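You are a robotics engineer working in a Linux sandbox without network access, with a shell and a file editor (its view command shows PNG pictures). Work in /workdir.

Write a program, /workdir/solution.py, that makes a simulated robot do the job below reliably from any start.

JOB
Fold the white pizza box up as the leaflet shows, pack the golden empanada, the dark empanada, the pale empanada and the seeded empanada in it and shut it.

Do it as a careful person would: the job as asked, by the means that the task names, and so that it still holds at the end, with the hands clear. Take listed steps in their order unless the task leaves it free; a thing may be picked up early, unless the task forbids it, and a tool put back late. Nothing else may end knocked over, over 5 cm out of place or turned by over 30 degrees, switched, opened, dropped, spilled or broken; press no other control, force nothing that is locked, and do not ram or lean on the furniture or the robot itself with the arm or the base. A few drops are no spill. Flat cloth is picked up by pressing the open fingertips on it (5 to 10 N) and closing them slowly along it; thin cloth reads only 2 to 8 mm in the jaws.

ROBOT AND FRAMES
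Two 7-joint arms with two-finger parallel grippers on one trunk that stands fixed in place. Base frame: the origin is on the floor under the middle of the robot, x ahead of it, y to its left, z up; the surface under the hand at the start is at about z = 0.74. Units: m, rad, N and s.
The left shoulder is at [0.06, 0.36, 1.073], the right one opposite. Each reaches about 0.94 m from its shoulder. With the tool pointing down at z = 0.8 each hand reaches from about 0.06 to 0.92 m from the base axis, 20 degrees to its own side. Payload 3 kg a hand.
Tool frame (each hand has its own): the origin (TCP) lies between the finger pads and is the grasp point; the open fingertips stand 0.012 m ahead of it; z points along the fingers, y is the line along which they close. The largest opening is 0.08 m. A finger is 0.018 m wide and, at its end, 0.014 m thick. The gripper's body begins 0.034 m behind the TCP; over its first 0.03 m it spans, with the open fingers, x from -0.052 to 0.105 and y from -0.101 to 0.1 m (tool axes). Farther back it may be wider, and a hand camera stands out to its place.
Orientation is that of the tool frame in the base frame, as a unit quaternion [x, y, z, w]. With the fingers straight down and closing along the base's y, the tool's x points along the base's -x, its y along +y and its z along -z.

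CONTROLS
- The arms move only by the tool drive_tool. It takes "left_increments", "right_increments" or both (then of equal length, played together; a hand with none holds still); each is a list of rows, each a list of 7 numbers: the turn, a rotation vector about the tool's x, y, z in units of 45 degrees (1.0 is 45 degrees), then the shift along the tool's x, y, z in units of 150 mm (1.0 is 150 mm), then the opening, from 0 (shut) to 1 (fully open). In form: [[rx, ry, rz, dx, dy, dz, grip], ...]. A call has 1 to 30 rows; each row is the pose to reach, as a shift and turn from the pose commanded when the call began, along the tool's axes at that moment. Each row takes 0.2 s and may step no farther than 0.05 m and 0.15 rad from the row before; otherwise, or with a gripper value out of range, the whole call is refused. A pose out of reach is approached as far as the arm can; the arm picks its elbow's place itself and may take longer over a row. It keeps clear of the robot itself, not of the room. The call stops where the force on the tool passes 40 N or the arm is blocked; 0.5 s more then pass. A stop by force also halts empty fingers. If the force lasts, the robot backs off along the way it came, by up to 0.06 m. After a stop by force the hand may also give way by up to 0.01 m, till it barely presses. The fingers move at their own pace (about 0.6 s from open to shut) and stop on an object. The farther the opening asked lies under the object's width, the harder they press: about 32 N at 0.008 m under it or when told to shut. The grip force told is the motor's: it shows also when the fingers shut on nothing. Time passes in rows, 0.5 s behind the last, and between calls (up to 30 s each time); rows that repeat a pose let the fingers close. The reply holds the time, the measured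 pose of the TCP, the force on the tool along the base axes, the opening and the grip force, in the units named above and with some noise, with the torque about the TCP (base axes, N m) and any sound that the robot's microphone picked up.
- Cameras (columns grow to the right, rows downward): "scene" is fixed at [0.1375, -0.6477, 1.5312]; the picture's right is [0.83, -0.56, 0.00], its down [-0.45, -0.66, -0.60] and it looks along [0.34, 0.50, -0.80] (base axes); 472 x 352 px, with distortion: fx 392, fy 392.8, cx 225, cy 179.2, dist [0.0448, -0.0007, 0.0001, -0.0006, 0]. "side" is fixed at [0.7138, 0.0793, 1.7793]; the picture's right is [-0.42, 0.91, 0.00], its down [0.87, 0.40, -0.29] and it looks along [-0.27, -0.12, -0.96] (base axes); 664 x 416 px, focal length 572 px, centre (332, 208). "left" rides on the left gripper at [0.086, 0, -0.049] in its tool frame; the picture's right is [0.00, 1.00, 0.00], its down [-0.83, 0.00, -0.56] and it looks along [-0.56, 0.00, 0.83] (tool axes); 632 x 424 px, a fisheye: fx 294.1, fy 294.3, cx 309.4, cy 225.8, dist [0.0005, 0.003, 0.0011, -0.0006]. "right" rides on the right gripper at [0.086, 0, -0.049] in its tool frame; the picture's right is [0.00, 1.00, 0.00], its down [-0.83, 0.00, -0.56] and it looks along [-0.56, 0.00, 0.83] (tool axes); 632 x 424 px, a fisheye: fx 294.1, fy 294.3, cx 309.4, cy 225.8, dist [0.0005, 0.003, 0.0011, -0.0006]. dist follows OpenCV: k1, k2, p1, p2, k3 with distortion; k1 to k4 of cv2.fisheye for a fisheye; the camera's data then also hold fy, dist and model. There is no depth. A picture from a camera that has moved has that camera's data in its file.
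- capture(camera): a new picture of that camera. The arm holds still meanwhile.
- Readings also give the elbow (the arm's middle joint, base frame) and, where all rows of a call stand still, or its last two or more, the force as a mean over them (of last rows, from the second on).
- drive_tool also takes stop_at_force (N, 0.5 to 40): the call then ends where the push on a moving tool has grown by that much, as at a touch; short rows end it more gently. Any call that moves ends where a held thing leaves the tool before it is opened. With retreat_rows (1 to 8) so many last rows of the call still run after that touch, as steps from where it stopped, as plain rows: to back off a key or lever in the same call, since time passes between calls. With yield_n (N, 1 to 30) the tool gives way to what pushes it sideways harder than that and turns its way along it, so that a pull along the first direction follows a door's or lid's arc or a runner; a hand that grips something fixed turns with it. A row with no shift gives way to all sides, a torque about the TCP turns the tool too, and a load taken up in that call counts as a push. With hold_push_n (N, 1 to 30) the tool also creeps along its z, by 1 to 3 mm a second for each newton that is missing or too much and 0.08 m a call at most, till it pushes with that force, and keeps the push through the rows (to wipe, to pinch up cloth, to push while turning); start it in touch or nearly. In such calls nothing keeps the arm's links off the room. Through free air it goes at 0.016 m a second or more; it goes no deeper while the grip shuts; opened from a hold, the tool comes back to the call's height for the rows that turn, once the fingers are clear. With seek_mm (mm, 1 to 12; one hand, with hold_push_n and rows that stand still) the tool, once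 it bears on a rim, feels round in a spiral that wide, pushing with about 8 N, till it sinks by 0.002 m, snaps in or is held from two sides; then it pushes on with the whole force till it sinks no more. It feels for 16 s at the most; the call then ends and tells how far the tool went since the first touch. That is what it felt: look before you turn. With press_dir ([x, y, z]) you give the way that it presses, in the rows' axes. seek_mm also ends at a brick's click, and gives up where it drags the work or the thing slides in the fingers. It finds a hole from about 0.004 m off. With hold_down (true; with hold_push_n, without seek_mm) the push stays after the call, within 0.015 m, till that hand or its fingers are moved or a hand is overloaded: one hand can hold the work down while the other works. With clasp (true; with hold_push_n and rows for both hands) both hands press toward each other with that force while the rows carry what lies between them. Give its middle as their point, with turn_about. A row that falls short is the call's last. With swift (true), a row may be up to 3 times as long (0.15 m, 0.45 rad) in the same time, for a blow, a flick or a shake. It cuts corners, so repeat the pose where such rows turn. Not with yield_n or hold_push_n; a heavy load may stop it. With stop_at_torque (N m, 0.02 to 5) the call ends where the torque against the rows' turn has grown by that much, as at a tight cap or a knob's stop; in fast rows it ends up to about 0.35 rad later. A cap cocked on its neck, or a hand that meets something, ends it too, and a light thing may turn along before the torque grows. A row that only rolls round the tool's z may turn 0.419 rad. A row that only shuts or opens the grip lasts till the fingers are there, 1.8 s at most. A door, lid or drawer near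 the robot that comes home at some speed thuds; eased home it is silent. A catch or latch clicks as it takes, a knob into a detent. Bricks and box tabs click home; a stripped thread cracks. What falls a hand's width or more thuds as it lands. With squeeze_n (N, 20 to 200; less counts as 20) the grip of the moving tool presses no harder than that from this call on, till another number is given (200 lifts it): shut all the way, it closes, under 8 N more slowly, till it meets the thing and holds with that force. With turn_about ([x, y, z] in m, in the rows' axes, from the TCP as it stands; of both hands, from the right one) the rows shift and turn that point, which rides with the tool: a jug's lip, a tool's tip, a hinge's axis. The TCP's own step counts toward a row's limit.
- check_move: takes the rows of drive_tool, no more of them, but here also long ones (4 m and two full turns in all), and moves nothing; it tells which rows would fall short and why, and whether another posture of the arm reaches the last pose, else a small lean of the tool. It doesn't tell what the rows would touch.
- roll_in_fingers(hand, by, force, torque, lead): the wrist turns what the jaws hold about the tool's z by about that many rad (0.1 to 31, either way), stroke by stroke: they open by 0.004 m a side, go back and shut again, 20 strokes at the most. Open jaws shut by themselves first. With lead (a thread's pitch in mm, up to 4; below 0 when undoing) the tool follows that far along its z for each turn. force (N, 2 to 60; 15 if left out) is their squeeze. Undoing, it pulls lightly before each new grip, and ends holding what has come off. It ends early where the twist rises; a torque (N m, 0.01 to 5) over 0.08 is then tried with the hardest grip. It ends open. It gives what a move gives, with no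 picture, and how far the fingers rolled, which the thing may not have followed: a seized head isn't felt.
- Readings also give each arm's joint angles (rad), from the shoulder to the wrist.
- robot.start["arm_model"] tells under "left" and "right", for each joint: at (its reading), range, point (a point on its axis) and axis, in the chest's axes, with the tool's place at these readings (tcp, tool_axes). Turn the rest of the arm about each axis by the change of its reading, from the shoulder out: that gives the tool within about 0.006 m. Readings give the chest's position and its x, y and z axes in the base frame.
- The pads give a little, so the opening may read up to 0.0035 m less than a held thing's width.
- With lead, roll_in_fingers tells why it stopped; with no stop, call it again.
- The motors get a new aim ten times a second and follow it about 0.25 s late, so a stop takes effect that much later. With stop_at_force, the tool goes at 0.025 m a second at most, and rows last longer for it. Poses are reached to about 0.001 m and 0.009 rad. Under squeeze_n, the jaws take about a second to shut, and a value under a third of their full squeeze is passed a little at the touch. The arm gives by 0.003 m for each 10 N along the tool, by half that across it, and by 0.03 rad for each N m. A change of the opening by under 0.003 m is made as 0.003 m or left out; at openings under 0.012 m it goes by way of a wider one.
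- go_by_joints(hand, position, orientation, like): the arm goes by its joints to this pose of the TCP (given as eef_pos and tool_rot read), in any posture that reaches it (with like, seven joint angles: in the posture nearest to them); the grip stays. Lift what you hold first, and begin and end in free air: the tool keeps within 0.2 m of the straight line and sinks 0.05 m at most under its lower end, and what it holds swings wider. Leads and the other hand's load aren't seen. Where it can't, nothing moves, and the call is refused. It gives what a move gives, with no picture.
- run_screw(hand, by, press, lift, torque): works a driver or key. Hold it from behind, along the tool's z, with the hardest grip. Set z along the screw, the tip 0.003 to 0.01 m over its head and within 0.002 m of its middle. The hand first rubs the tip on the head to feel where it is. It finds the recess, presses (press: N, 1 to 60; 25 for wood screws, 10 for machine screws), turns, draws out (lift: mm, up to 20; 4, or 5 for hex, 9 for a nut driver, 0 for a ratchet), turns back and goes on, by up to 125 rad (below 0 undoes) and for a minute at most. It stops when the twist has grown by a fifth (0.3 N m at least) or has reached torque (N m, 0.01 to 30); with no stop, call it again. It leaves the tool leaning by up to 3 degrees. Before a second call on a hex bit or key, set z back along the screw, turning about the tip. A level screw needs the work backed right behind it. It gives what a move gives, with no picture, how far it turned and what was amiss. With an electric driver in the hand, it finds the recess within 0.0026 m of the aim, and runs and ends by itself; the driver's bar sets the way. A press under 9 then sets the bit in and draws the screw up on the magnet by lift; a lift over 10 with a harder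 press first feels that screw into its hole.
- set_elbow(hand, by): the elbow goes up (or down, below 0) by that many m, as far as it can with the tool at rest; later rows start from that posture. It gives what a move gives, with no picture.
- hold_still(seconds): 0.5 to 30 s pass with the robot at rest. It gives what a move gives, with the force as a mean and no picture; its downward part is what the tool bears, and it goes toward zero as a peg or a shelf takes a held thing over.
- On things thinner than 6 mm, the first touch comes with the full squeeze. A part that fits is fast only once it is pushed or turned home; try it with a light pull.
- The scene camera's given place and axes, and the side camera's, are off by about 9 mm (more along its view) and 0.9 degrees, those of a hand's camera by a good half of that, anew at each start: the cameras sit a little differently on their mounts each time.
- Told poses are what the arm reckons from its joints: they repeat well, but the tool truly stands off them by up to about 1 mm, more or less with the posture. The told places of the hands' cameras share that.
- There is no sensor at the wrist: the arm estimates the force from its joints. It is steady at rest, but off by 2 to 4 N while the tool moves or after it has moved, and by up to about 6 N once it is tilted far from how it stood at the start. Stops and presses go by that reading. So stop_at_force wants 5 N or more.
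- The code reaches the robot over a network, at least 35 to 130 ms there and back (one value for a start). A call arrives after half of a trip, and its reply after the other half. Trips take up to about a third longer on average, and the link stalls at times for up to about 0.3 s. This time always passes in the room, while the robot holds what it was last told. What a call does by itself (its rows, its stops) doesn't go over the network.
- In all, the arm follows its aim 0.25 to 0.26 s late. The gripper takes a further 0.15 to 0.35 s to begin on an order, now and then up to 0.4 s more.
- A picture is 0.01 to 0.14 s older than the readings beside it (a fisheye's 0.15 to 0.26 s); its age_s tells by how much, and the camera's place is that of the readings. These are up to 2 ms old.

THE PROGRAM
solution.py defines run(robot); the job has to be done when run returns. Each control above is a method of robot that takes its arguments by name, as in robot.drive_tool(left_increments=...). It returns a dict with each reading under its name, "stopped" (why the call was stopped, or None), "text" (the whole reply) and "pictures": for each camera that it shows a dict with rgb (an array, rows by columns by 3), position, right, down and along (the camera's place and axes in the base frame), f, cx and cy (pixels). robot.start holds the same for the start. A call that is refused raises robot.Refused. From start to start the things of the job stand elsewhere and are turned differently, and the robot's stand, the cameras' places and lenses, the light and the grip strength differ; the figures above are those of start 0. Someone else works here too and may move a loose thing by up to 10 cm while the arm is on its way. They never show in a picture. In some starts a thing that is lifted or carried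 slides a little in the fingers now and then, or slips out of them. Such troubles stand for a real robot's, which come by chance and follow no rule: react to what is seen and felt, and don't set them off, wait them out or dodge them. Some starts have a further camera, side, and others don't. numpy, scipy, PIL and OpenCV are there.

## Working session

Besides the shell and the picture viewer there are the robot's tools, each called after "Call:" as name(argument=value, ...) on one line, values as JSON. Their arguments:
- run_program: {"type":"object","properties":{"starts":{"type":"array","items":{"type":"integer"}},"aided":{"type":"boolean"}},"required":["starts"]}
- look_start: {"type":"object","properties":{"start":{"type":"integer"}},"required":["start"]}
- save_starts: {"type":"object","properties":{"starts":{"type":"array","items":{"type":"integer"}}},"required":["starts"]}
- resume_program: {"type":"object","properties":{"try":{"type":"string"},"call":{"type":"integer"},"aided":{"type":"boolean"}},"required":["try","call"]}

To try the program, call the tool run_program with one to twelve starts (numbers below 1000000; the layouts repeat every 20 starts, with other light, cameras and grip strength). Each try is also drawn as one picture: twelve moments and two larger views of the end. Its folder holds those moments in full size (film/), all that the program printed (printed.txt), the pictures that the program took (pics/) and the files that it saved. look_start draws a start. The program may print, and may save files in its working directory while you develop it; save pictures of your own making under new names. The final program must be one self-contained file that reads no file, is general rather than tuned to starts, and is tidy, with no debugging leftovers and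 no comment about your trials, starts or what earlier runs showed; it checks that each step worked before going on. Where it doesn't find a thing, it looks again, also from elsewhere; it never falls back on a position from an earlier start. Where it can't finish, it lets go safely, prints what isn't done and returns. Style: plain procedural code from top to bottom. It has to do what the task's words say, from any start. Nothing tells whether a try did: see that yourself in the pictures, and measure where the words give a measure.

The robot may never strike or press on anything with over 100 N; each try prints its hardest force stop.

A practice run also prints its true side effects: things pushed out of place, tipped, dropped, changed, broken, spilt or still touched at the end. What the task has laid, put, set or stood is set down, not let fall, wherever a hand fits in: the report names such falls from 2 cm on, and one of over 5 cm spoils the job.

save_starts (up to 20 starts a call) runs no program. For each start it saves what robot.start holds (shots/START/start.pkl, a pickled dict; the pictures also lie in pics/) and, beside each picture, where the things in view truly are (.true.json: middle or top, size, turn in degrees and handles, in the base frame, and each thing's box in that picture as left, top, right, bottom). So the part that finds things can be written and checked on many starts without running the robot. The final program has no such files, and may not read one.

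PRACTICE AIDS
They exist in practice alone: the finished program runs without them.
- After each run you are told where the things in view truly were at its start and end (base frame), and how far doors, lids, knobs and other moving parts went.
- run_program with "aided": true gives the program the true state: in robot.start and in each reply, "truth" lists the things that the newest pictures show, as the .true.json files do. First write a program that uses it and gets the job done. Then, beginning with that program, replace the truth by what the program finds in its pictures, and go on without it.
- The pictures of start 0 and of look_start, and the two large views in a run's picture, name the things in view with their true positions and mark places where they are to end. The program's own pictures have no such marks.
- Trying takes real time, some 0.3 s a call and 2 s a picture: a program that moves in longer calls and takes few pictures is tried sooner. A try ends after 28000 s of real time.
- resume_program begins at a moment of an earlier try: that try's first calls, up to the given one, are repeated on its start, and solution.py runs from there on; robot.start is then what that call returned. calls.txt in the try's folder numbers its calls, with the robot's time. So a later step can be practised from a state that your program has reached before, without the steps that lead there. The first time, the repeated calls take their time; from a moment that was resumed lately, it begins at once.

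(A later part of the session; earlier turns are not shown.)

Call:
run_program(starts=[4,5,6,7,8,9], aided=true)

```text
start 4: the program ran to its end; ended at 172 s after 85 calls; force stops 0; side effects: none; picture: runs/065_start4/film.png
truly, at the start (base frame, m): white pizza box middle [0.442, 0.016, 0.741], turned -167.0 degrees; golden empanada middle [0.386, 0.367, 0.767], turned 69.0 degrees; white pizza box inside top [0.442, 0.015, 0.743], turned -167.0 degrees; dark empanada middle [0.463, 0.345, 0.767], turned 76.0 degrees; pale empanada middle [0.423, 0.483, 0.767], turned 78.0 degrees; seeded empanada middle [0.499, 0.458, 0.767], turned 71.0 degrees; white pizza box left side middle [0.566, 0.044, 0.741], turned to 0.0 degrees (shut 90.0, open 0.0); white pizza box left back ear middle [0.592, -0.07, 0.741], turned to 0.0 degrees (shut 90.0, open 0.0); serving board middle [0.445, 0.411, 0.747], turned -17.0 degrees; white pizza box back wall middle [0.468, -0.098, 0.741], turned to -0.0 degrees (shut 90.0, open 0.0); white pizza box left front ear middle [0.54, 0.159, 0.741], turned to -0.0 degrees (shut 90.0, open 0.0); white pizza box front wall middle [0.416, 0.131, 0.741], turned to -0.0 degrees (shut 90.0, open 0.0); white pizza box wall top middle [0.41, 0.159, 0.741], turned to -0.0 degrees (shut 90.0, open 0.0); white pizza box inner wall middle [0.404, 0.186, 0.741], turned to -0.0 degrees (shut 90.0, open 0.0); white pizza box left lid wing middle [0.607, -0.185, 0.741], turned to 0.0 degrees (shut 90.0, open 0.0); white pizza box right side middle [0.318, -0.012, 0.741], turned to 0.0 degrees (shut 90.0, open 0.0)
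truly, at the end (base frame, m): white pizza box middle [0.48, -0.193, 0.742], turned 157.0 degrees; golden empanada middle [0.386, 0.367, 0.767], turned 69.0 degrees; white pizza box inside top [0.479, -0.195, 0.743], turned 157.0 degrees; dark empanada middle [0.463, 0.345, 0.767], turned 76.0 degrees; pale empanada middle [0.423, 0.483, 0.767], turned 78.0 degrees; seeded empanada middle [0.499, 0.458, 0.767], turned 71.0 degrees; white pizza box right side middle [0.385, -0.152, 0.767], turned to 86.8 degrees (shut 90.0, open 0.0); white pizza box right front ear middle [0.425, -0.043, 0.767], turned to -13.0 degrees (shut 90.0, open 0.0); white pizza box right back ear middle [0.334, -0.257, 0.767], turned to -13.0 degrees (shut 90.0, open 0.0); white pizza box front wall middle [0.526, -0.085, 0.742], turned to 0.0 degrees (shut 90.0, open 0.0); white pizza box back wall middle [0.434, -0.301, 0.742], turned to -0.0 degrees (shut 90.0, open 0.0); serving board middle [0.445, 0.411, 0.747], turned -17.0 degrees; white pizza box wall top middle [0.538, -0.059, 0.742], turned to 0.1 degrees (shut 90.0, open 0.0); white pizza box inner wall middle [0.549, -0.033, 0.742], turned to -0.0 degrees (shut 90.0, open 0.0); white pizza box left side middle [0.597, -0.243, 0.742], turned to 0.0 degrees (shut 90.0, open 0.0); white pizza box left front ear middle [0.643, -0.135, 0.742], turned to 0.0 degrees (shut 90.0, open 0.0)
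truly, parts that move: white pizza box left side turns from 90 (shut) to 0 (open) degrees: 0 at the start, 0 to 0 on the way, 0 at the end; white pizza box left back ear turns from 90 (shut) to 0 (open) degrees: 0 at the start, 0 to 0.1 on the way, 0.1 at the end; white pizza box back wall turns from 90 (shut) to 0 (open) degrees: -0 at the start, -0 to -0 on the way, -0 at the end; white pizza box left front ear turns from 90 (shut) to 0 (open) degrees: -0 at the start, -0 to -0 on the way, 0 at the end; white pizza box front wall turns from 90 (shut) to 0 (open) degrees: -0 at the start, -0 to -0 on the way, 0 at the end; white pizza box wall top turns from 90 (shut) to 0 (open) degrees: -0 at the start, -0 to 0.1 on the way, 0.1 at the end; white pizza box inner wall turns from 90 (shut) to 0 (open) degrees: -0 at the start, -0 to -0 on the way, -0 at the end; white pizza box left lid wing turns from 90 (shut) to 0 (open) degrees: 0 at the start, 0 to 0 on the way, 0 at the end
survey [  0.441   0.017 192.694] leaflet [ 0.716 -0.126  0.   ] board [  0.442   0.408 162.   ] edge 0.224
   true [  0.442   0.016 193.   ]
  39 look [  0.441   0.017 192.695] exp -0 -0 -0 sh0.99  err -0.4 0.8 -0.1 
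[39] slide [  0.47  -0.2  152.  ]
  58 look [  0.478  -0.192 156.424] exp 4 11 -4 sh0.99  err -0.5 0.7 0.1 
[58] fold_up near wall 155.752
  85 look [  0.48   -0.192 156.791] exp 2 0 -0 sh0.95 nW88 nF-13 nB-13 err -0.7 0.5 -0.0

start 5: the program ran to its end; ended at 299 s after 144 calls; force stops 1, the hardest at 40 N; side effects: none; picture: runs/065_start5/film.png
truly, at the start (base frame, m): white pizza box middle [0.459, -0.329, 0.741], turned 15.0 degrees; golden empanada middle [0.533, 0.225, 0.767], turned 49.0 degrees; white pizza box inside top [0.458, -0.327, 0.743], turned 15.0 degrees; dark empanada middle [0.598, 0.178, 0.767], turned 56.0 degrees; pale empanada middle [0.607, 0.322, 0.767], turned 58.0 degrees; seeded empanada middle [0.67, 0.272, 0.767], turned 51.0 degrees; serving board middle [0.604, 0.247, 0.747], turned -37.0 degrees; white pizza box right back ear middle [0.55, -0.183, 0.741], turned to 0.0 degrees (shut 90.0, open 0.0); white pizza box back wall middle [0.428, -0.216, 0.741], turned to -0.0 degrees (shut 90.0, open 0.0); white pizza box right lid wing middle [0.51, -0.074, 0.741], turned to 0.0 degrees (shut 90.0, open 0.0); white pizza box right side middle [0.581, -0.296, 0.741], turned to 0.0 degrees (shut 90.0, open 0.0); white pizza box lid middle [0.398, -0.108, 0.741], turned to 0.0 degrees (shut 90.0, open 0.0); white pizza box lid flap middle [0.37, -0.004, 0.741], turned to 0.0 degrees (shut 90.0, open 0.0); white pizza box left back ear middle [0.305, -0.25, 0.741], turned to 0.0 degrees (shut 90.0, open 0.0); white pizza box left lid wing middle [0.285, -0.135, 0.741], turned to 0.0 degrees (shut 90.0, open 0.0); leaflet middle [0.838, -0.196, 0.873], turned -89.0 degrees
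truly, at the end (base frame, m): white pizza box middle [0.493, -0.205, 0.741], turned 146.0 degrees; golden empanada middle [0.533, 0.225, 0.767], turned 49.0 degrees; white pizza box inside top [0.492, -0.206, 0.743], turned 146.0 degrees; dark empanada middle [0.598, 0.178, 0.767], turned 56.0 degrees; pale empanada middle [0.607, 0.322, 0.767], turned 58.0 degrees; seeded empanada middle [0.67, 0.272, 0.767], turned 51.0 degrees; white pizza box right side middle [0.408, -0.148, 0.767], turned to 88.2 degrees (shut 90.0, open 0.0); white pizza box right back ear middle [0.336, -0.238, 0.767], turned to -18.9 degrees (shut 90.0, open 0.0); white pizza box right front ear middle [0.465, -0.046, 0.767], turned to -18.9 degrees (shut 90.0, open 0.0); white pizza box front wall middle [0.558, -0.108, 0.742], turned to 0.0 degrees (shut 90.0, open 0.0); white pizza box back wall middle [0.427, -0.302, 0.742], turned to 0.0 degrees (shut 90.0, open 0.0); white pizza box wall top middle [0.575, -0.084, 0.742], turned to 0.1 degrees (shut 90.0, open 0.0); white pizza box inner wall middle [0.59, -0.06, 0.742], turned to -0.0 degrees (shut 90.0, open 0.0); white pizza box left side middle [0.598, -0.276, 0.742], turned to 0.1 degrees (shut 90.0, open 0.0); white pizza box left back ear middle [0.533, -0.373, 0.742], turned to 0.2 degrees (shut 90.0, open 0.0); white pizza box left front ear middle [0.664, -0.178, 0.742], turned to 0.0 degrees (shut 90.0, open 0.0)
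truly, parts that move: white pizza box right back ear turns from 90 (shut) to 0 (open) degrees: 0 at the start, -39.3 to 0.1 on the way, -18.9 at the end; white pizza box back wall turns from 90 (shut) to 0 (open) degrees: -0 at the start, -0 to 0.1 on the way, 0 at the end; white pizza box right lid wing turns from 90 (shut) to 0 (open) degrees: 0 at the start, 0 to 0 on the way, 0 at the end; white pizza box right side turns from 90 (shut) to 0 (open) degrees: 0 at the start, 0 to 149.5 on the way, 88.2 at the end; white pizza box lid turns from 90 (shut) to 0 (open) degrees: 0 at the start, 0 to 0 on the way, -0 at the end; white pizza box lid flap turns from 90 (shut) to 0 (open) degrees: 0 at the start, 0 to 0 on the way, 0 at the end; white pizza box left back ear turns from 90 (shut) to 0 (open) degrees: 0 at the start, 0 to 0.2 on the way, 0.2 at the end; white pizza box left lid wing turns from 90 (shut) to 0 (open) degrees: 0 at the start, 0 to 0 on the way, 0 at the end
survey [ 0.46  -0.33  15.279] leaflet [ 0.744 -0.198  0.   ] board [  0.602   0.248 144.   ] edge 0.274
   true [ 0.459 -0.329 15.337]
  39 look [ 0.46  -0.33  15.248] exp 0 0 0 sh0.96  err -0.3 1.0 0.1 
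[39] slide [  0.49  -0.2  152.  ]
  60 look [ 0.491 -0.297 53.468] exp 16 3 12 sh0.95  err -0.2 0.8 -0.0  PICS 2
[60] slide [  0.49  -0.2  152.  ]
   !71 stopped in row 30 (right hand): the force on the tool passed its limit at 40 N (the readings are from after the stop) ['attempt', '<lambda>', 'g', 'slide']
the box does not slide
  80 look [ 0.5   -0.28  70.754] exp 34 0 32 sh0.94  err -0.0 1.2 0.1  PICS 2
[80] slide [  0.49  -0.2  152.  ]
  100 look [  0.495  -0.246 109.434] exp 13 -15 13 sh0.98  err 0.5 1.2 0.1  PICS 2
[100] slide [  0.49  -0.2  152.  ]
  118 look [  0.492  -0.204 145.869] exp 4 -2 6 sh0.99  err 0.8 0.8 0.1 
[118] fold_up near wall 155.752
  144 look [  0.494  -0.205 145.97 ] exp 2 0 -0 sh0.94 nW89 nF-19 nB-18 err 0.6 0.9 0.0

start 6: the program ran to its end; ended at 152 s after 81 calls; force stops 0; side effects: none; picture: runs/065_start6/film.png
truly, at the start (base frame, m): white pizza box middle [0.429, -0.177, 0.741], turned 170.0 degrees; golden empanada middle [0.42, 0.296, 0.767], turned -25.0 degrees; white pizza box inside top [0.428, -0.178, 0.743], turned 170.0 degrees; dark empanada middle [0.393, 0.221, 0.767], turned -18.0 degrees; pale empanada middle [0.533, 0.252, 0.767], turned -16.0 degrees; seeded empanada middle [0.503, 0.178, 0.767], turned -23.0 degrees; serving board middle [0.461, 0.234, 0.747], turned -111.0 degrees; white pizza box left front ear middle [0.575, -0.084, 0.741], turned to -0.0 degrees (shut 90.0, open 0.0); white pizza box front wall middle [0.45, -0.061, 0.741], turned to -0.0 degrees (shut 90.0, open 0.0); white pizza box wall top middle [0.455, -0.033, 0.741], turned to -0.0 degrees (shut 90.0, open 0.0); white pizza box left side middle [0.554, -0.2, 0.741], turned to 0.0 degrees (shut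 90.0, open 0.0); white pizza box inner wall middle [0.461, -0.005, 0.741], turned to -0.0 degrees (shut 90.0, open 0.0); leaflet middle [0.812, -0.162, 0.873], turned -104.0 degrees; white pizza box right front ear middle [0.325, -0.038, 0.741], turned to -0.0 degrees (shut 90.0, open 0.0); white pizza box left back ear middle [0.532, -0.315, 0.741], turned to 0.0 degrees (shut 90.0, open 0.0); white pizza box back wall middle [0.407, -0.292, 0.741], turned to -0.0 degrees (shut 90.0, open 0.0)
truly, at the end (base frame, m): white pizza box middle [0.439, -0.183, 0.742], turned 156.0 degrees; golden empanada middle [0.42, 0.296, 0.767], turned -25.0 degrees; white pizza box inside top [0.438, -0.184, 0.743], turned 156.0 degrees; dark empanada middle [0.393, 0.221, 0.767], turned -18.0 degrees; pale empanada middle [0.533, 0.252, 0.767], turned -16.0 degrees; seeded empanada middle [0.503, 0.178, 0.767], turned -23.0 degrees; white pizza box right side middle [0.345, -0.142, 0.767], turned to 87.0 degrees (shut 90.0, open 0.0); white pizza box right front ear middle [0.385, -0.032, 0.767], turned to -13.5 degrees (shut 90.0, open 0.0); white pizza box right back ear middle [0.292, -0.245, 0.767], turned to -13.5 degrees (shut 90.0, open 0.0); white pizza box front wall middle [0.486, -0.075, 0.742], turned to 0.0 degrees (shut 90.0, open 0.0); white pizza box back wall middle [0.392, -0.29, 0.742], turned to 0.0 degrees (shut 90.0, open 0.0); white pizza box wall top middle [0.497, -0.049, 0.742], turned to 0.0 degrees (shut 90.0, open 0.0); white pizza box inner wall middle [0.509, -0.023, 0.742], turned to -0.0 degrees (shut 90.0, open 0.0); white pizza box left side middle [0.555, -0.233, 0.742], turned to 0.0 degrees (shut 90.0, open 0.0); serving board middle [0.461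, 0.234, 0.747], turned -111.0 degrees; white pizza box left front ear middle [0.602, -0.126, 0.742], turned to 0.0 degrees (shut 90.0, open 0.0)
truly, parts that move: white pizza box left front ear turns from 90 (shut) to 0 (open) degrees: -0 at the start, -0 to -0 on the way, 0 at the end; white pizza box front wall turns from 90 (shut) to 0 (open) degrees: -0 at the start, -0 to -0 on the way, 0 at the end; white pizza box wall top turns from 90 (shut) to 0 (open) degrees: -0 at the start, -0 to -0 on the way, 0 at the end; white pizza box left side turns from 90 (shut) to 0 (open) degrees: 0 at the start, 0 to 0 on the way, 0 at the end; white pizza box inner wall turns from 90 (shut) to 0 (open) degrees: -0 at the start, -0 to -0 on the way, -0 at the end; white pizza box right front ear turns from 90 (shut) to 0 (open) degrees: -0 at the start, -29.2 to -0 on the way, -13.5 at the end; white pizza box left back ear turns from 90 (shut) to 0 (open) degrees: 0 at the start, 0 to 0 on the way, 0 at the end; white pizza box back wall turns from 90 (shut) to 0 (open) degrees: -0 at the start, -0 to -0 on the way, 0 at the end
survey [  0.429  -0.176 169.533] leaflet [  0.72   -0.138 -14.   ] board [ 0.462  0.232 69.   ] edge 0.274
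   true [  0.429  -0.177 169.56 ]
  38 look [  0.429  -0.176 169.515] exp -0 -0 0 sh0.97  err 0.2 0.5 0.0 
[38] slide [  0.44  -0.18 152.  ]
  54 look [  0.437  -0.181 156.297] exp -2 -2 -4 sh0.97  err 0.3 1.0 -0.0 
[54] fold_up near wall 155.752
  81 look [  0.44   -0.182 156.47 ] exp 3 0 -0 sh0.94 nW88 nF-14 nB-13 err 0.5 1.0 0.0

start 7: the program ran to its end; ended at 171 s after 87 calls; force stops 0; side effects: none; picture: runs/065_start7/film.png
truly, at the start (base frame, m): white pizza box middle [0.409, -0.141, 0.741], turned -172.0 degrees; golden empanada middle [0.391, 0.314, 0.767], turned -25.0 degrees; white pizza box inside top [0.409, -0.142, 0.743], turned -172.0 degrees; dark empanada middle [0.364, 0.239, 0.767], turned -18.0 degrees; pale empanada middle [0.504, 0.27, 0.767], turned -16.0 degrees; seeded empanada middle [0.474, 0.196, 0.767], turned -23.0 degrees; white pizza box left front ear middle [0.518, -0.006, 0.741], turned to -0.0 degrees (shut 90.0, open 0.0); white pizza box left side middle [0.534, -0.123, 0.741], turned to 0.0 degrees (shut 90.0, open 0.0); white pizza box front wall middle [0.392, -0.025, 0.741], turned to -0.0 degrees (shut 90.0, open 0.0); white pizza box wall top middle [0.388, 0.004, 0.741], turned to -0.0 degrees (shut 90.0, open 0.0); white pizza box inner wall middle [0.384, 0.032, 0.741], turned to 0.0 degrees (shut 90.0, open 0.0); serving board middle [0.431, 0.252, 0.747], turned -111.0 degrees; white pizza box left back ear middle [0.551, -0.238, 0.741], turned to 0.0 degrees (shut 90.0, open 0.0); white pizza box back wall middle [0.425, -0.257, 0.741], turned to -0.0 degrees (shut 90.0, open 0.0); white pizza box right front ear middle [0.266, -0.042, 0.741], turned to -0.0 degrees (shut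 90.0, open 0.0); white pizza box right side middle [0.283, -0.159, 0.741], turned to 0.0 degrees (shut 90.0, open 0.0)
truly, at the end (base frame, m): white pizza box middle [0.477, -0.199, 0.742], turned 161.0 degrees; golden empanada middle [0.391, 0.314, 0.767], turned -25.0 degrees; white pizza box inside top [0.477, -0.2, 0.743], turned 161.0 degrees; dark empanada middle [0.364, 0.239, 0.767], turned -18.0 degrees; pale empanada middle [0.504, 0.27, 0.767], turned -16.0 degrees; seeded empanada middle [0.474, 0.196, 0.767], turned -23.0 degrees; white pizza box right side middle [0.38, -0.165, 0.767], turned to 86.9 degrees (shut 90.0, open 0.0); white pizza box right front ear middle [0.412, -0.053, 0.767], turned to -13.0 degrees (shut 90.0, open 0.0); white pizza box right back ear middle [0.336, -0.273, 0.767], turned to -13.0 degrees (shut 90.0, open 0.0); white pizza box front wall middle [0.515, -0.088, 0.742], turned to 0.0 degrees (shut 90.0, open 0.0); white pizza box back wall middle [0.439, -0.309, 0.742], turned to 0.0 degrees (shut 90.0, open 0.0); white pizza box wall top middle [0.525, -0.06, 0.742], turned to 0.0 degrees (shut 90.0, open 0.0); serving board middle [0.431, 0.252, 0.747], turned -111.0 degrees; white pizza box inner wall middle [0.534, -0.033, 0.742], turned to -0.0 degrees (shut 90.0, open 0.0); white pizza box left side middle [0.598, -0.24, 0.742], turned to 0.0 degrees (shut 90.0, open 0.0); white pizza box left front ear middle [0.636, -0.128, 0.742], turned to 0.0 degrees (shut 90.0, open 0.0)
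truly, parts that move: white pizza box left front ear turns from 90 (shut) to 0 (open) degrees: -0 at the start, -0 to -0 on the way, 0 at the end; white pizza box left side turns from 90 (shut) to 0 (open) degrees: 0 at the start, 0 to 0 on the way, 0 at the end; white pizza box front wall turns from 90 (shut) to 0 (open) degrees: -0 at the start, -0 to -0 on the way, 0 at the end; white pizza box wall top turns from 90 (shut) to 0 (open) degrees: -0 at the start, -0 to -0 on the way, 0 at the end; white pizza box inner wall turns from 90 (shut) to 0 (open) degrees: 0 at the start, 0 to 0 on the way, -0 at the end; white pizza box left back ear turns from 90 (shut) to 0 (open) degrees: 0 at the start, 0 to 0 on the way, 0 at the end; white pizza box back wall turns from 90 (shut) to 0 (open) degrees: -0 at the start, -0 to -0 on the way, 0 at the end; white pizza box right front ear turns from 90 (shut) to 0 (open) degrees: -0 at the start, -27.9 to -0 on the way, -13 at the end
survey [  0.409  -0.14  188.209] leaflet [ 0.696 -0.038  8.   ] board [ 0.434  0.252 69.   ] edge 0.274
   true [  0.409  -0.141 188.194]
  38 look [  0.409  -0.14  188.24 ] exp -0 -0 -0 sh0.99  err -0.1 0.2 -0.0 
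[38] slide [  0.49  -0.2  152.  ]
  58 look [  0.477  -0.198 160.907] exp -13 -2 -9 sh1.00  err 0.5 0.7 0.1  PICS 2
[58] fold_up near wall 155.752
  87 look [  0.478  -0.198 161.142] exp 1 -0 -0 sh0.97 nW88 nF-13 nB-13 err 0.5 0.5 0.1

start 8: the program ran to its end; ended at 177 s after 90 calls; force stops 0; side effects: none; picture: runs/065_start8/film.png
truly, at the start (base frame, m): white pizza box middle [0.622, 0.034, 0.741], turned 173.0 degrees; golden empanada middle [0.635, 0.464, 0.767], turned -92.0 degrees; white pizza box inside top [0.622, 0.033, 0.743], turned 173.0 degrees; dark empanada middle [0.555, 0.46, 0.767], turned -85.0 degrees; pale empanada middle [0.638, 0.343, 0.767], turned -83.0 degrees; seeded empanada middle [0.558, 0.342, 0.767], turned -90.0 degrees; white pizza box back wall middle [0.608, -0.082, 0.741], turned to -0.0 degrees (shut 90.0, open 0.0); white pizza box right side middle [0.496, 0.049, 0.741], turned to 0.0 degrees (shut 90.0, open 0.0); white pizza box front wall middle [0.636, 0.151, 0.741], turned to -0.0 degrees (shut 90.0, open 0.0); white pizza box right back ear middle [0.482, -0.066, 0.741], turned to 0.0 degrees (shut 90.0, open 0.0); white pizza box left side middle [0.749, 0.019, 0.741], turned to 0.0 degrees (shut 90.0, open 0.0); white pizza box wall top middle [0.64, 0.18, 0.741], turned to -0.0 degrees (shut 90.0, open 0.0); white pizza box right front ear middle [0.51, 0.166, 0.741], turned to -0.0 degrees (shut 90.0, open 0.0); serving board middle [0.594, 0.403, 0.747], turned -178.0 degrees; white pizza box left back ear middle [0.735, -0.097, 0.741], turned to 0.0 degrees (shut 90.0, open 0.0); white pizza box inner wall middle [0.643, 0.208, 0.741], turned to -0.0 degrees (shut 90.0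, open 0.0)
truly, at the end (base frame, m): white pizza box middle [0.544, -0.187, 0.742], turned 154.0 degrees; golden empanada middle [0.635, 0.464, 0.767], turned -92.0 degrees; white pizza box inside top [0.543, -0.189, 0.743], turned 154.0 degrees; dark empanada middle [0.555, 0.46, 0.767], turned -85.0 degrees; pale empanada middle [0.638, 0.343, 0.767], turned -83.0 degrees; seeded empanada middle [0.558, 0.342, 0.767], turned -90.0 degrees; white pizza box right side middle [0.452, -0.142, 0.767], turned to 87.4 degrees (shut 90.0, open 0.0); white pizza box right back ear middle [0.394, -0.242, 0.767], turned to -15.4 degrees (shut 90.0, open 0.0); white pizza box right front ear middle [0.496, -0.034, 0.767], turned to -15.4 degrees (shut 90.0, open 0.0); white pizza box front wall middle [0.596, -0.082, 0.741], turned to -0.0 degrees (shut 90.0, open 0.0); white pizza box back wall middle [0.492, -0.292, 0.741], turned to -0.0 degrees (shut 90.0, open 0.0); white pizza box wall top middle [0.608, -0.056, 0.742], turned to 0.0 degrees (shut 90.0, open 0.0); white pizza box inner wall middle [0.621, -0.03, 0.742], turned to -0.0 degrees (shut 90.0, open 0.0); white pizza box left side middle [0.658, -0.243, 0.742], turned to 0.0 degrees (shut 90.0, open 0.0); white pizza box left back ear middle [0.606, -0.348, 0.742], turned to 0.0 degrees (shut 90.0, open 0.0); white pizza box left front ear middle [0.71, -0.138, 0.742], turned to 0.0 degrees (shut 90.0, open 0.0)
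truly, parts that move: white pizza box back wall turns from 90 (shut) to 0 (open) degrees: -0 at the start, -0 to -0 on the way, -0 at the end; white pizza box right side turns from 90 (shut) to 0 (open) degrees: 0 at the start, 0 to 148 on the way, 87.4 at the end; white pizza box front wall turns from 90 (shut) to 0 (open) degrees: -0 at the start, -0 to -0 on the way, -0 at the end; white pizza box right back ear turns from 90 (shut) to 0 (open) degrees: 0 at the start, -32.9 to 0.1 on the way, -15.4 at the end; white pizza box left side turns from 90 (shut) to 0 (open) degrees: 0 at the start, 0 to 0 on the way, 0 at the end; white pizza box wall top turns from 90 (shut) to 0 (open) degrees: -0 at the start, -0 to -0 on the way, 0 at the end; white pizza box right front ear turns from 90 (shut) to 0 (open) degrees: -0 at the start, -33 to 0.1 on the way, -15.4 at the end; white pizza box left back ear turns from 90 (shut) to 0 (open) degrees: 0 at the start, 0 to 0 on the way, 0 at the end
survey [  0.622   0.034 173.13 ] leaflet [ 0.848 -0.11   6.   ] board [0.594 0.396 3.   ] edge 0.372
   true [  0.622   0.034 173.   ]
  39 look [  0.622   0.034 173.148] exp 0 0 -0 sh1.00  err 0.0 0.4 0.0 
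[39] slide [  0.52  -0.2  152.  ]
  60 look [  0.543  -0.187 153.513] exp 15 22 -2 sh1.00  err -0.1 -0.4 0.1 
[60] fold_up near wall 155.752
  90 look [  0.544  -0.187 153.721] exp 1 1 -0 sh0.96 nW88 nF-16 nB-15 err -0.1 0.0 -0.0

start 9: the program ran to its end; ended at 167 s after 83 calls; force stops 0; side effects: none; picture: runs/065_start9/film.png
truly, at the start (base frame, m): white pizza box middle [0.634, -0.238, 0.742], turned 162.0 degrees; golden empanada middle [0.71, 0.08, 0.767], turned 179.0 degrees; white pizza box inside top [0.634, -0.239, 0.743], turned 162.0 degrees; dark empanada middle [0.704, 0.16, 0.767], turned -174.0 degrees; pale empanada middle [0.589, 0.075, 0.767], turned -172.0 degrees; seeded empanada middle [0.586, 0.155, 0.767], turned -179.0 degrees; serving board middle [0.648, 0.12, 0.747], turned 93.0 degrees; white pizza box right back ear middle [0.478, -0.311, 0.742], turned to 0.0 degrees (shut 90.0, open 0.0); white pizza box right side middle [0.513, -0.199, 0.742], turned to -0.0 degrees (shut 90.0, open 0.0); white pizza box inner wall middle [0.687, -0.072, 0.741], turned to 0.0 degrees (shut 90.0, open 0.0); white pizza box right lid wing middle [0.452, -0.424, 0.742], turned to 0.0 degrees (shut 90.0, open 0.0); white pizza box back wall middle [0.599, -0.35, 0.742], turned to -0.0 degrees (shut 90.0, open 0.0); white pizza box right front ear middle [0.549, -0.087, 0.742], turned to -0.0 degrees (shut 90.0, open 0.0); white pizza box wall top middle [0.678, -0.099, 0.741], turned to 0.0 degrees (shut 90.0, open 0.0); white pizza box lid middle [0.565, -0.456, 0.741], turned to 0.0 degrees (shut 90.0, open 0.0); white pizza box front wall middle [0.67, -0.126, 0.742], turned to -0.0 degrees (shut 90.0, open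 0.0)
truly, at the end (base frame, m): white pizza box middle [0.504, -0.206, 0.742], turned 155.0 degrees; golden empanada middle [0.71, 0.08, 0.767], turned 179.0 degrees; white pizza box inside top [0.503, -0.207, 0.743], turned 155.0 degrees; dark empanada middle [0.704, 0.16, 0.767], turned -174.0 degrees; pale empanada middle [0.589, 0.075, 0.767], turned -172.0 degrees; seeded empanada middle [0.586, 0.155, 0.767], turned -179.0 degrees; white pizza box right side middle [0.411, -0.162, 0.767], turned to 86.9 degrees (shut 90.0, open 0.0); white pizza box right front ear middle [0.454, -0.054, 0.767], turned to -12.9 degrees (shut 90.0, open 0.0); white pizza box right back ear middle [0.356, -0.265, 0.767], turned to -12.9 degrees (shut 90.0, open 0.0); white pizza box front wall middle [0.553, -0.1, 0.742], turned to 0.0 degrees (shut 90.0, open 0.0); white pizza box back wall middle [0.454, -0.312, 0.742], turned to 0.0 degrees (shut 90.0, open 0.0); white pizza box wall top middle [0.566, -0.073, 0.742], turned to 0.0 degrees (shut 90.0, open 0.0); white pizza box inner wall middle [0.578, -0.048, 0.742], turned to -0.0 degrees (shut 90.0, open 0.0); white pizza box left side middle [0.619, -0.26, 0.742], turned to 0.0 degrees (shut 90.0, open 0.0); white pizza box left front ear middle [0.669, -0.153, 0.742], turned to 0.0 degrees (shut 90.0, open 0.0); white pizza box left back ear middle [0.569, -0.365, 0.742], turned to 0.0 degrees (shut 90.0, open 0.0)
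truly, parts that move: white pizza box right back ear turns from 90 (shut) to 0 (open) degrees: 0 at the start, -27.9 to 0.1 on the way, -12.9 at the end; white pizza box right side turns from 90 (shut) to 0 (open) degrees: -0 at the start, -0 to 146.8 on the way, 86.9 at the end; white pizza box inner wall turns from 90 (shut) to 0 (open) degrees: 0 at the start, 0 to 0 on the way, -0 at the end; white pizza box right lid wing turns from 90 (shut) to 0 (open) degrees: 0 at the start, 0 to 0 on the way, 0 at the end; white pizza box back wall turns from 90 (shut) to 0 (open) degrees: -0 at the start, -0 to -0 on the way, 0 at the end; white pizza box right front ear turns from 90 (shut) to 0 (open) degrees: -0 at the start, -27.9 to 0.1 on the way, -12.9 at the end; white pizza box wall top turns from 90 (shut) to 0 (open) degrees: 0 at the start, 0 to 0 on the way, 0 at the end; white pizza box lid turns from 90 (shut) to 0 (open) degrees: 0 at the start, 0 to 0 on the way, -0 at the end
survey [  0.634  -0.237 162.431] leaflet [ 0.816 -0.162  4.   ] board [ 0.646  0.12  93.   ] edge 0.322
   true [  0.634  -0.238 162.224]
  39 look [  0.635  -0.237 162.414] exp 1 0 0 sh0.98  err 0.3 1.3 -0.2 
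[39] slide [  0.49  -0.2  152.  ]
  57 look [  0.503  -0.204 154.846] exp 13 1 -3 sh0.99  err 0.1 1.1 -0.1 
[57] fold_up near wall 155.752
  83 look [  0.504  -0.205 155.025] exp 2 0 -0 sh0.95 nW87 nF-13 nB-12 err -0.1 0.9 -0.1
```

```bash
cd /workdir; ls -la --time-style=full-iso runs/065_*/data.pkl; cat v/top.txt | head -40; wc -l src/*.py
```

```text
-rw-r--r-- 1 agent agent 12929737 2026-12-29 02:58:27.311811915 +0000 runs/065_start4/data.pkl
-rw-r--r-- 1 agent agent 20203844 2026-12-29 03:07:55.915839097 +0000 runs/065_start5/data.pkl
-rw-r--r-- 1 agent agent 12929547 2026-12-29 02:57:05.595808008 +0000 runs/065_start6/data.pkl
-rw-r--r-- 1 agent agent 13737370 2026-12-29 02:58:06.303810910 +0000 runs/065_start7/data.pkl
-rw-r--r-- 1 agent agent 12930225 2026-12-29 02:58:52.691813128 +0000 runs/065_start8/data.pkl
-rw-r--r-- 1 agent agent 12929601 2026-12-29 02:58:07.583810971 +0000 runs/065_start9/data.pkl
%Cpu(s):  2.3 us,  0.0 sy,  0.0 ni, 93.0
%Cpu(s):  0.0 us,  2.4 sy,  0.0 ni, 97.6
%Cpu(s):  0.0 us,  2.4 sy,  0.0 ni, 95.2
%Cpu(s):  2.4 us,  2.4 sy,  0.0 ni, 95.1
%Cpu(s):  0.0 us,  0.0 sy,  0.0 ni, 97.6
%Cpu(s):  0.0 us,  0.0 sy,  0.0 ni,100.0
%Cpu(s):  2.4 us,  2.4 sy,  0.0 ni, 92.9
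%Cpu(s):  0.0 us,  0.0 sy,  0.0 ni, 97.6
%Cpu(s):  0.0 us,  0.0 sy,  0.0 ni, 97.6
%Cpu(s):  0.0 us,  2.4 sy,  0.0 ni, 97.6
%Cpu(s):  0.0 us,  2.4 sy,  0.0 ni, 95.1
%Cpu(s):  2.4 us,  2.4 sy,  0.0 ni, 95.1
%Cpu(s):  2.4 us,  0.0 sy,  0.0 ni, 95.2
%Cpu(s): 12.2 us,  9.8 sy,  0.0 ni, 61.0
%Cpu(s):  2.4 us,  2.4 sy,  0.0 ni, 92.9
%Cpu(s):  0.0 us,  0.0 sy,  0.0 ni,100.0
%Cpu(s):  2.4 us,  2.4 sy,  0.0 ni, 95.2
%Cpu(s):  4.9 us,  2.4 sy,  0.0 ni, 92.7
%Cpu(s):  0.0 us,  0.0 sy,  0.0 ni,100.0
%Cpu(s):  2.4 us,  2.4 sy,  0.0 ni, 95.2
%Cpu(s):  0.0 us,  2.4 sy,  0.0 ni, 97.6
%Cpu(s):  2.5 us,  2.5 sy,  0.0 ni, 95.0
%Cpu(s):  2.4 us,  0.0 sy,  0.0 ni, 92.9
%Cpu(s): 77.3 us, 20.5 sy,  0.0 ni,  0.0
%Cpu(s): 86.0 us,  9.3 sy,  0.0 ni,  0.0
%Cpu(s): 90.2 us,  7.3 sy,  0.0 ni,  0.0
%Cpu(s): 48.8 us,  2.4 sy,  0.0 ni, 46.3
%Cpu(s):  0.0 us,  2.4 sy,  0.0 ni, 95.1
%Cpu(s):  0.0 us,  2.4 sy,  0.0 ni, 92.7
%Cpu(s):  2.4 us,  4.8 sy,  0.0 ni, 88.1
%Cpu(s):  2.3 us,  2.3 sy,  0.0 ni, 90.7
%Cpu(s):  2.4 us,  0.0 sy,  0.0 ni, 95.1
%Cpu(s):  2.4 us,  0.0 sy,  0.0 ni, 92.9
%Cpu(s):  0.0 us,  2.4 sy,  0.0 ni, 95.1
%Cpu(s):  2.5 us,  0.0 sy,  0.0 ni, 97.5
%Cpu(s):  0.0 us,  4.8 sy,  0.0 ni, 95.2
%Cpu(s):  0.0 us,  2.4 sy,  0.0 ni, 97.6
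%Cpu(s):  0.0 us,  2.4 sy,  0.0 ni, 97.6
%Cpu(s):  0.0 us,  0.0 sy,  0.0 ni,100.0
%Cpu(s):  2.5 us,  2.5 sy,  0.0 ni, 95.0
   38 src/a_head.py
  174 src/b_move.py
   79 src/c_model.py
  238 src/d_see.py
   87 src/dev_hook.py
   16 src/dev_survey.py
   14 src/dev_truth.py
    1 src/dev_x.py
   85 src/e_plan.py
  134 src/f_look.py
  264 src/g_fold.py
   85 src/h_lid.py
  134 src/i_pack.py
   69 src/z_run.py
 1418 total
```

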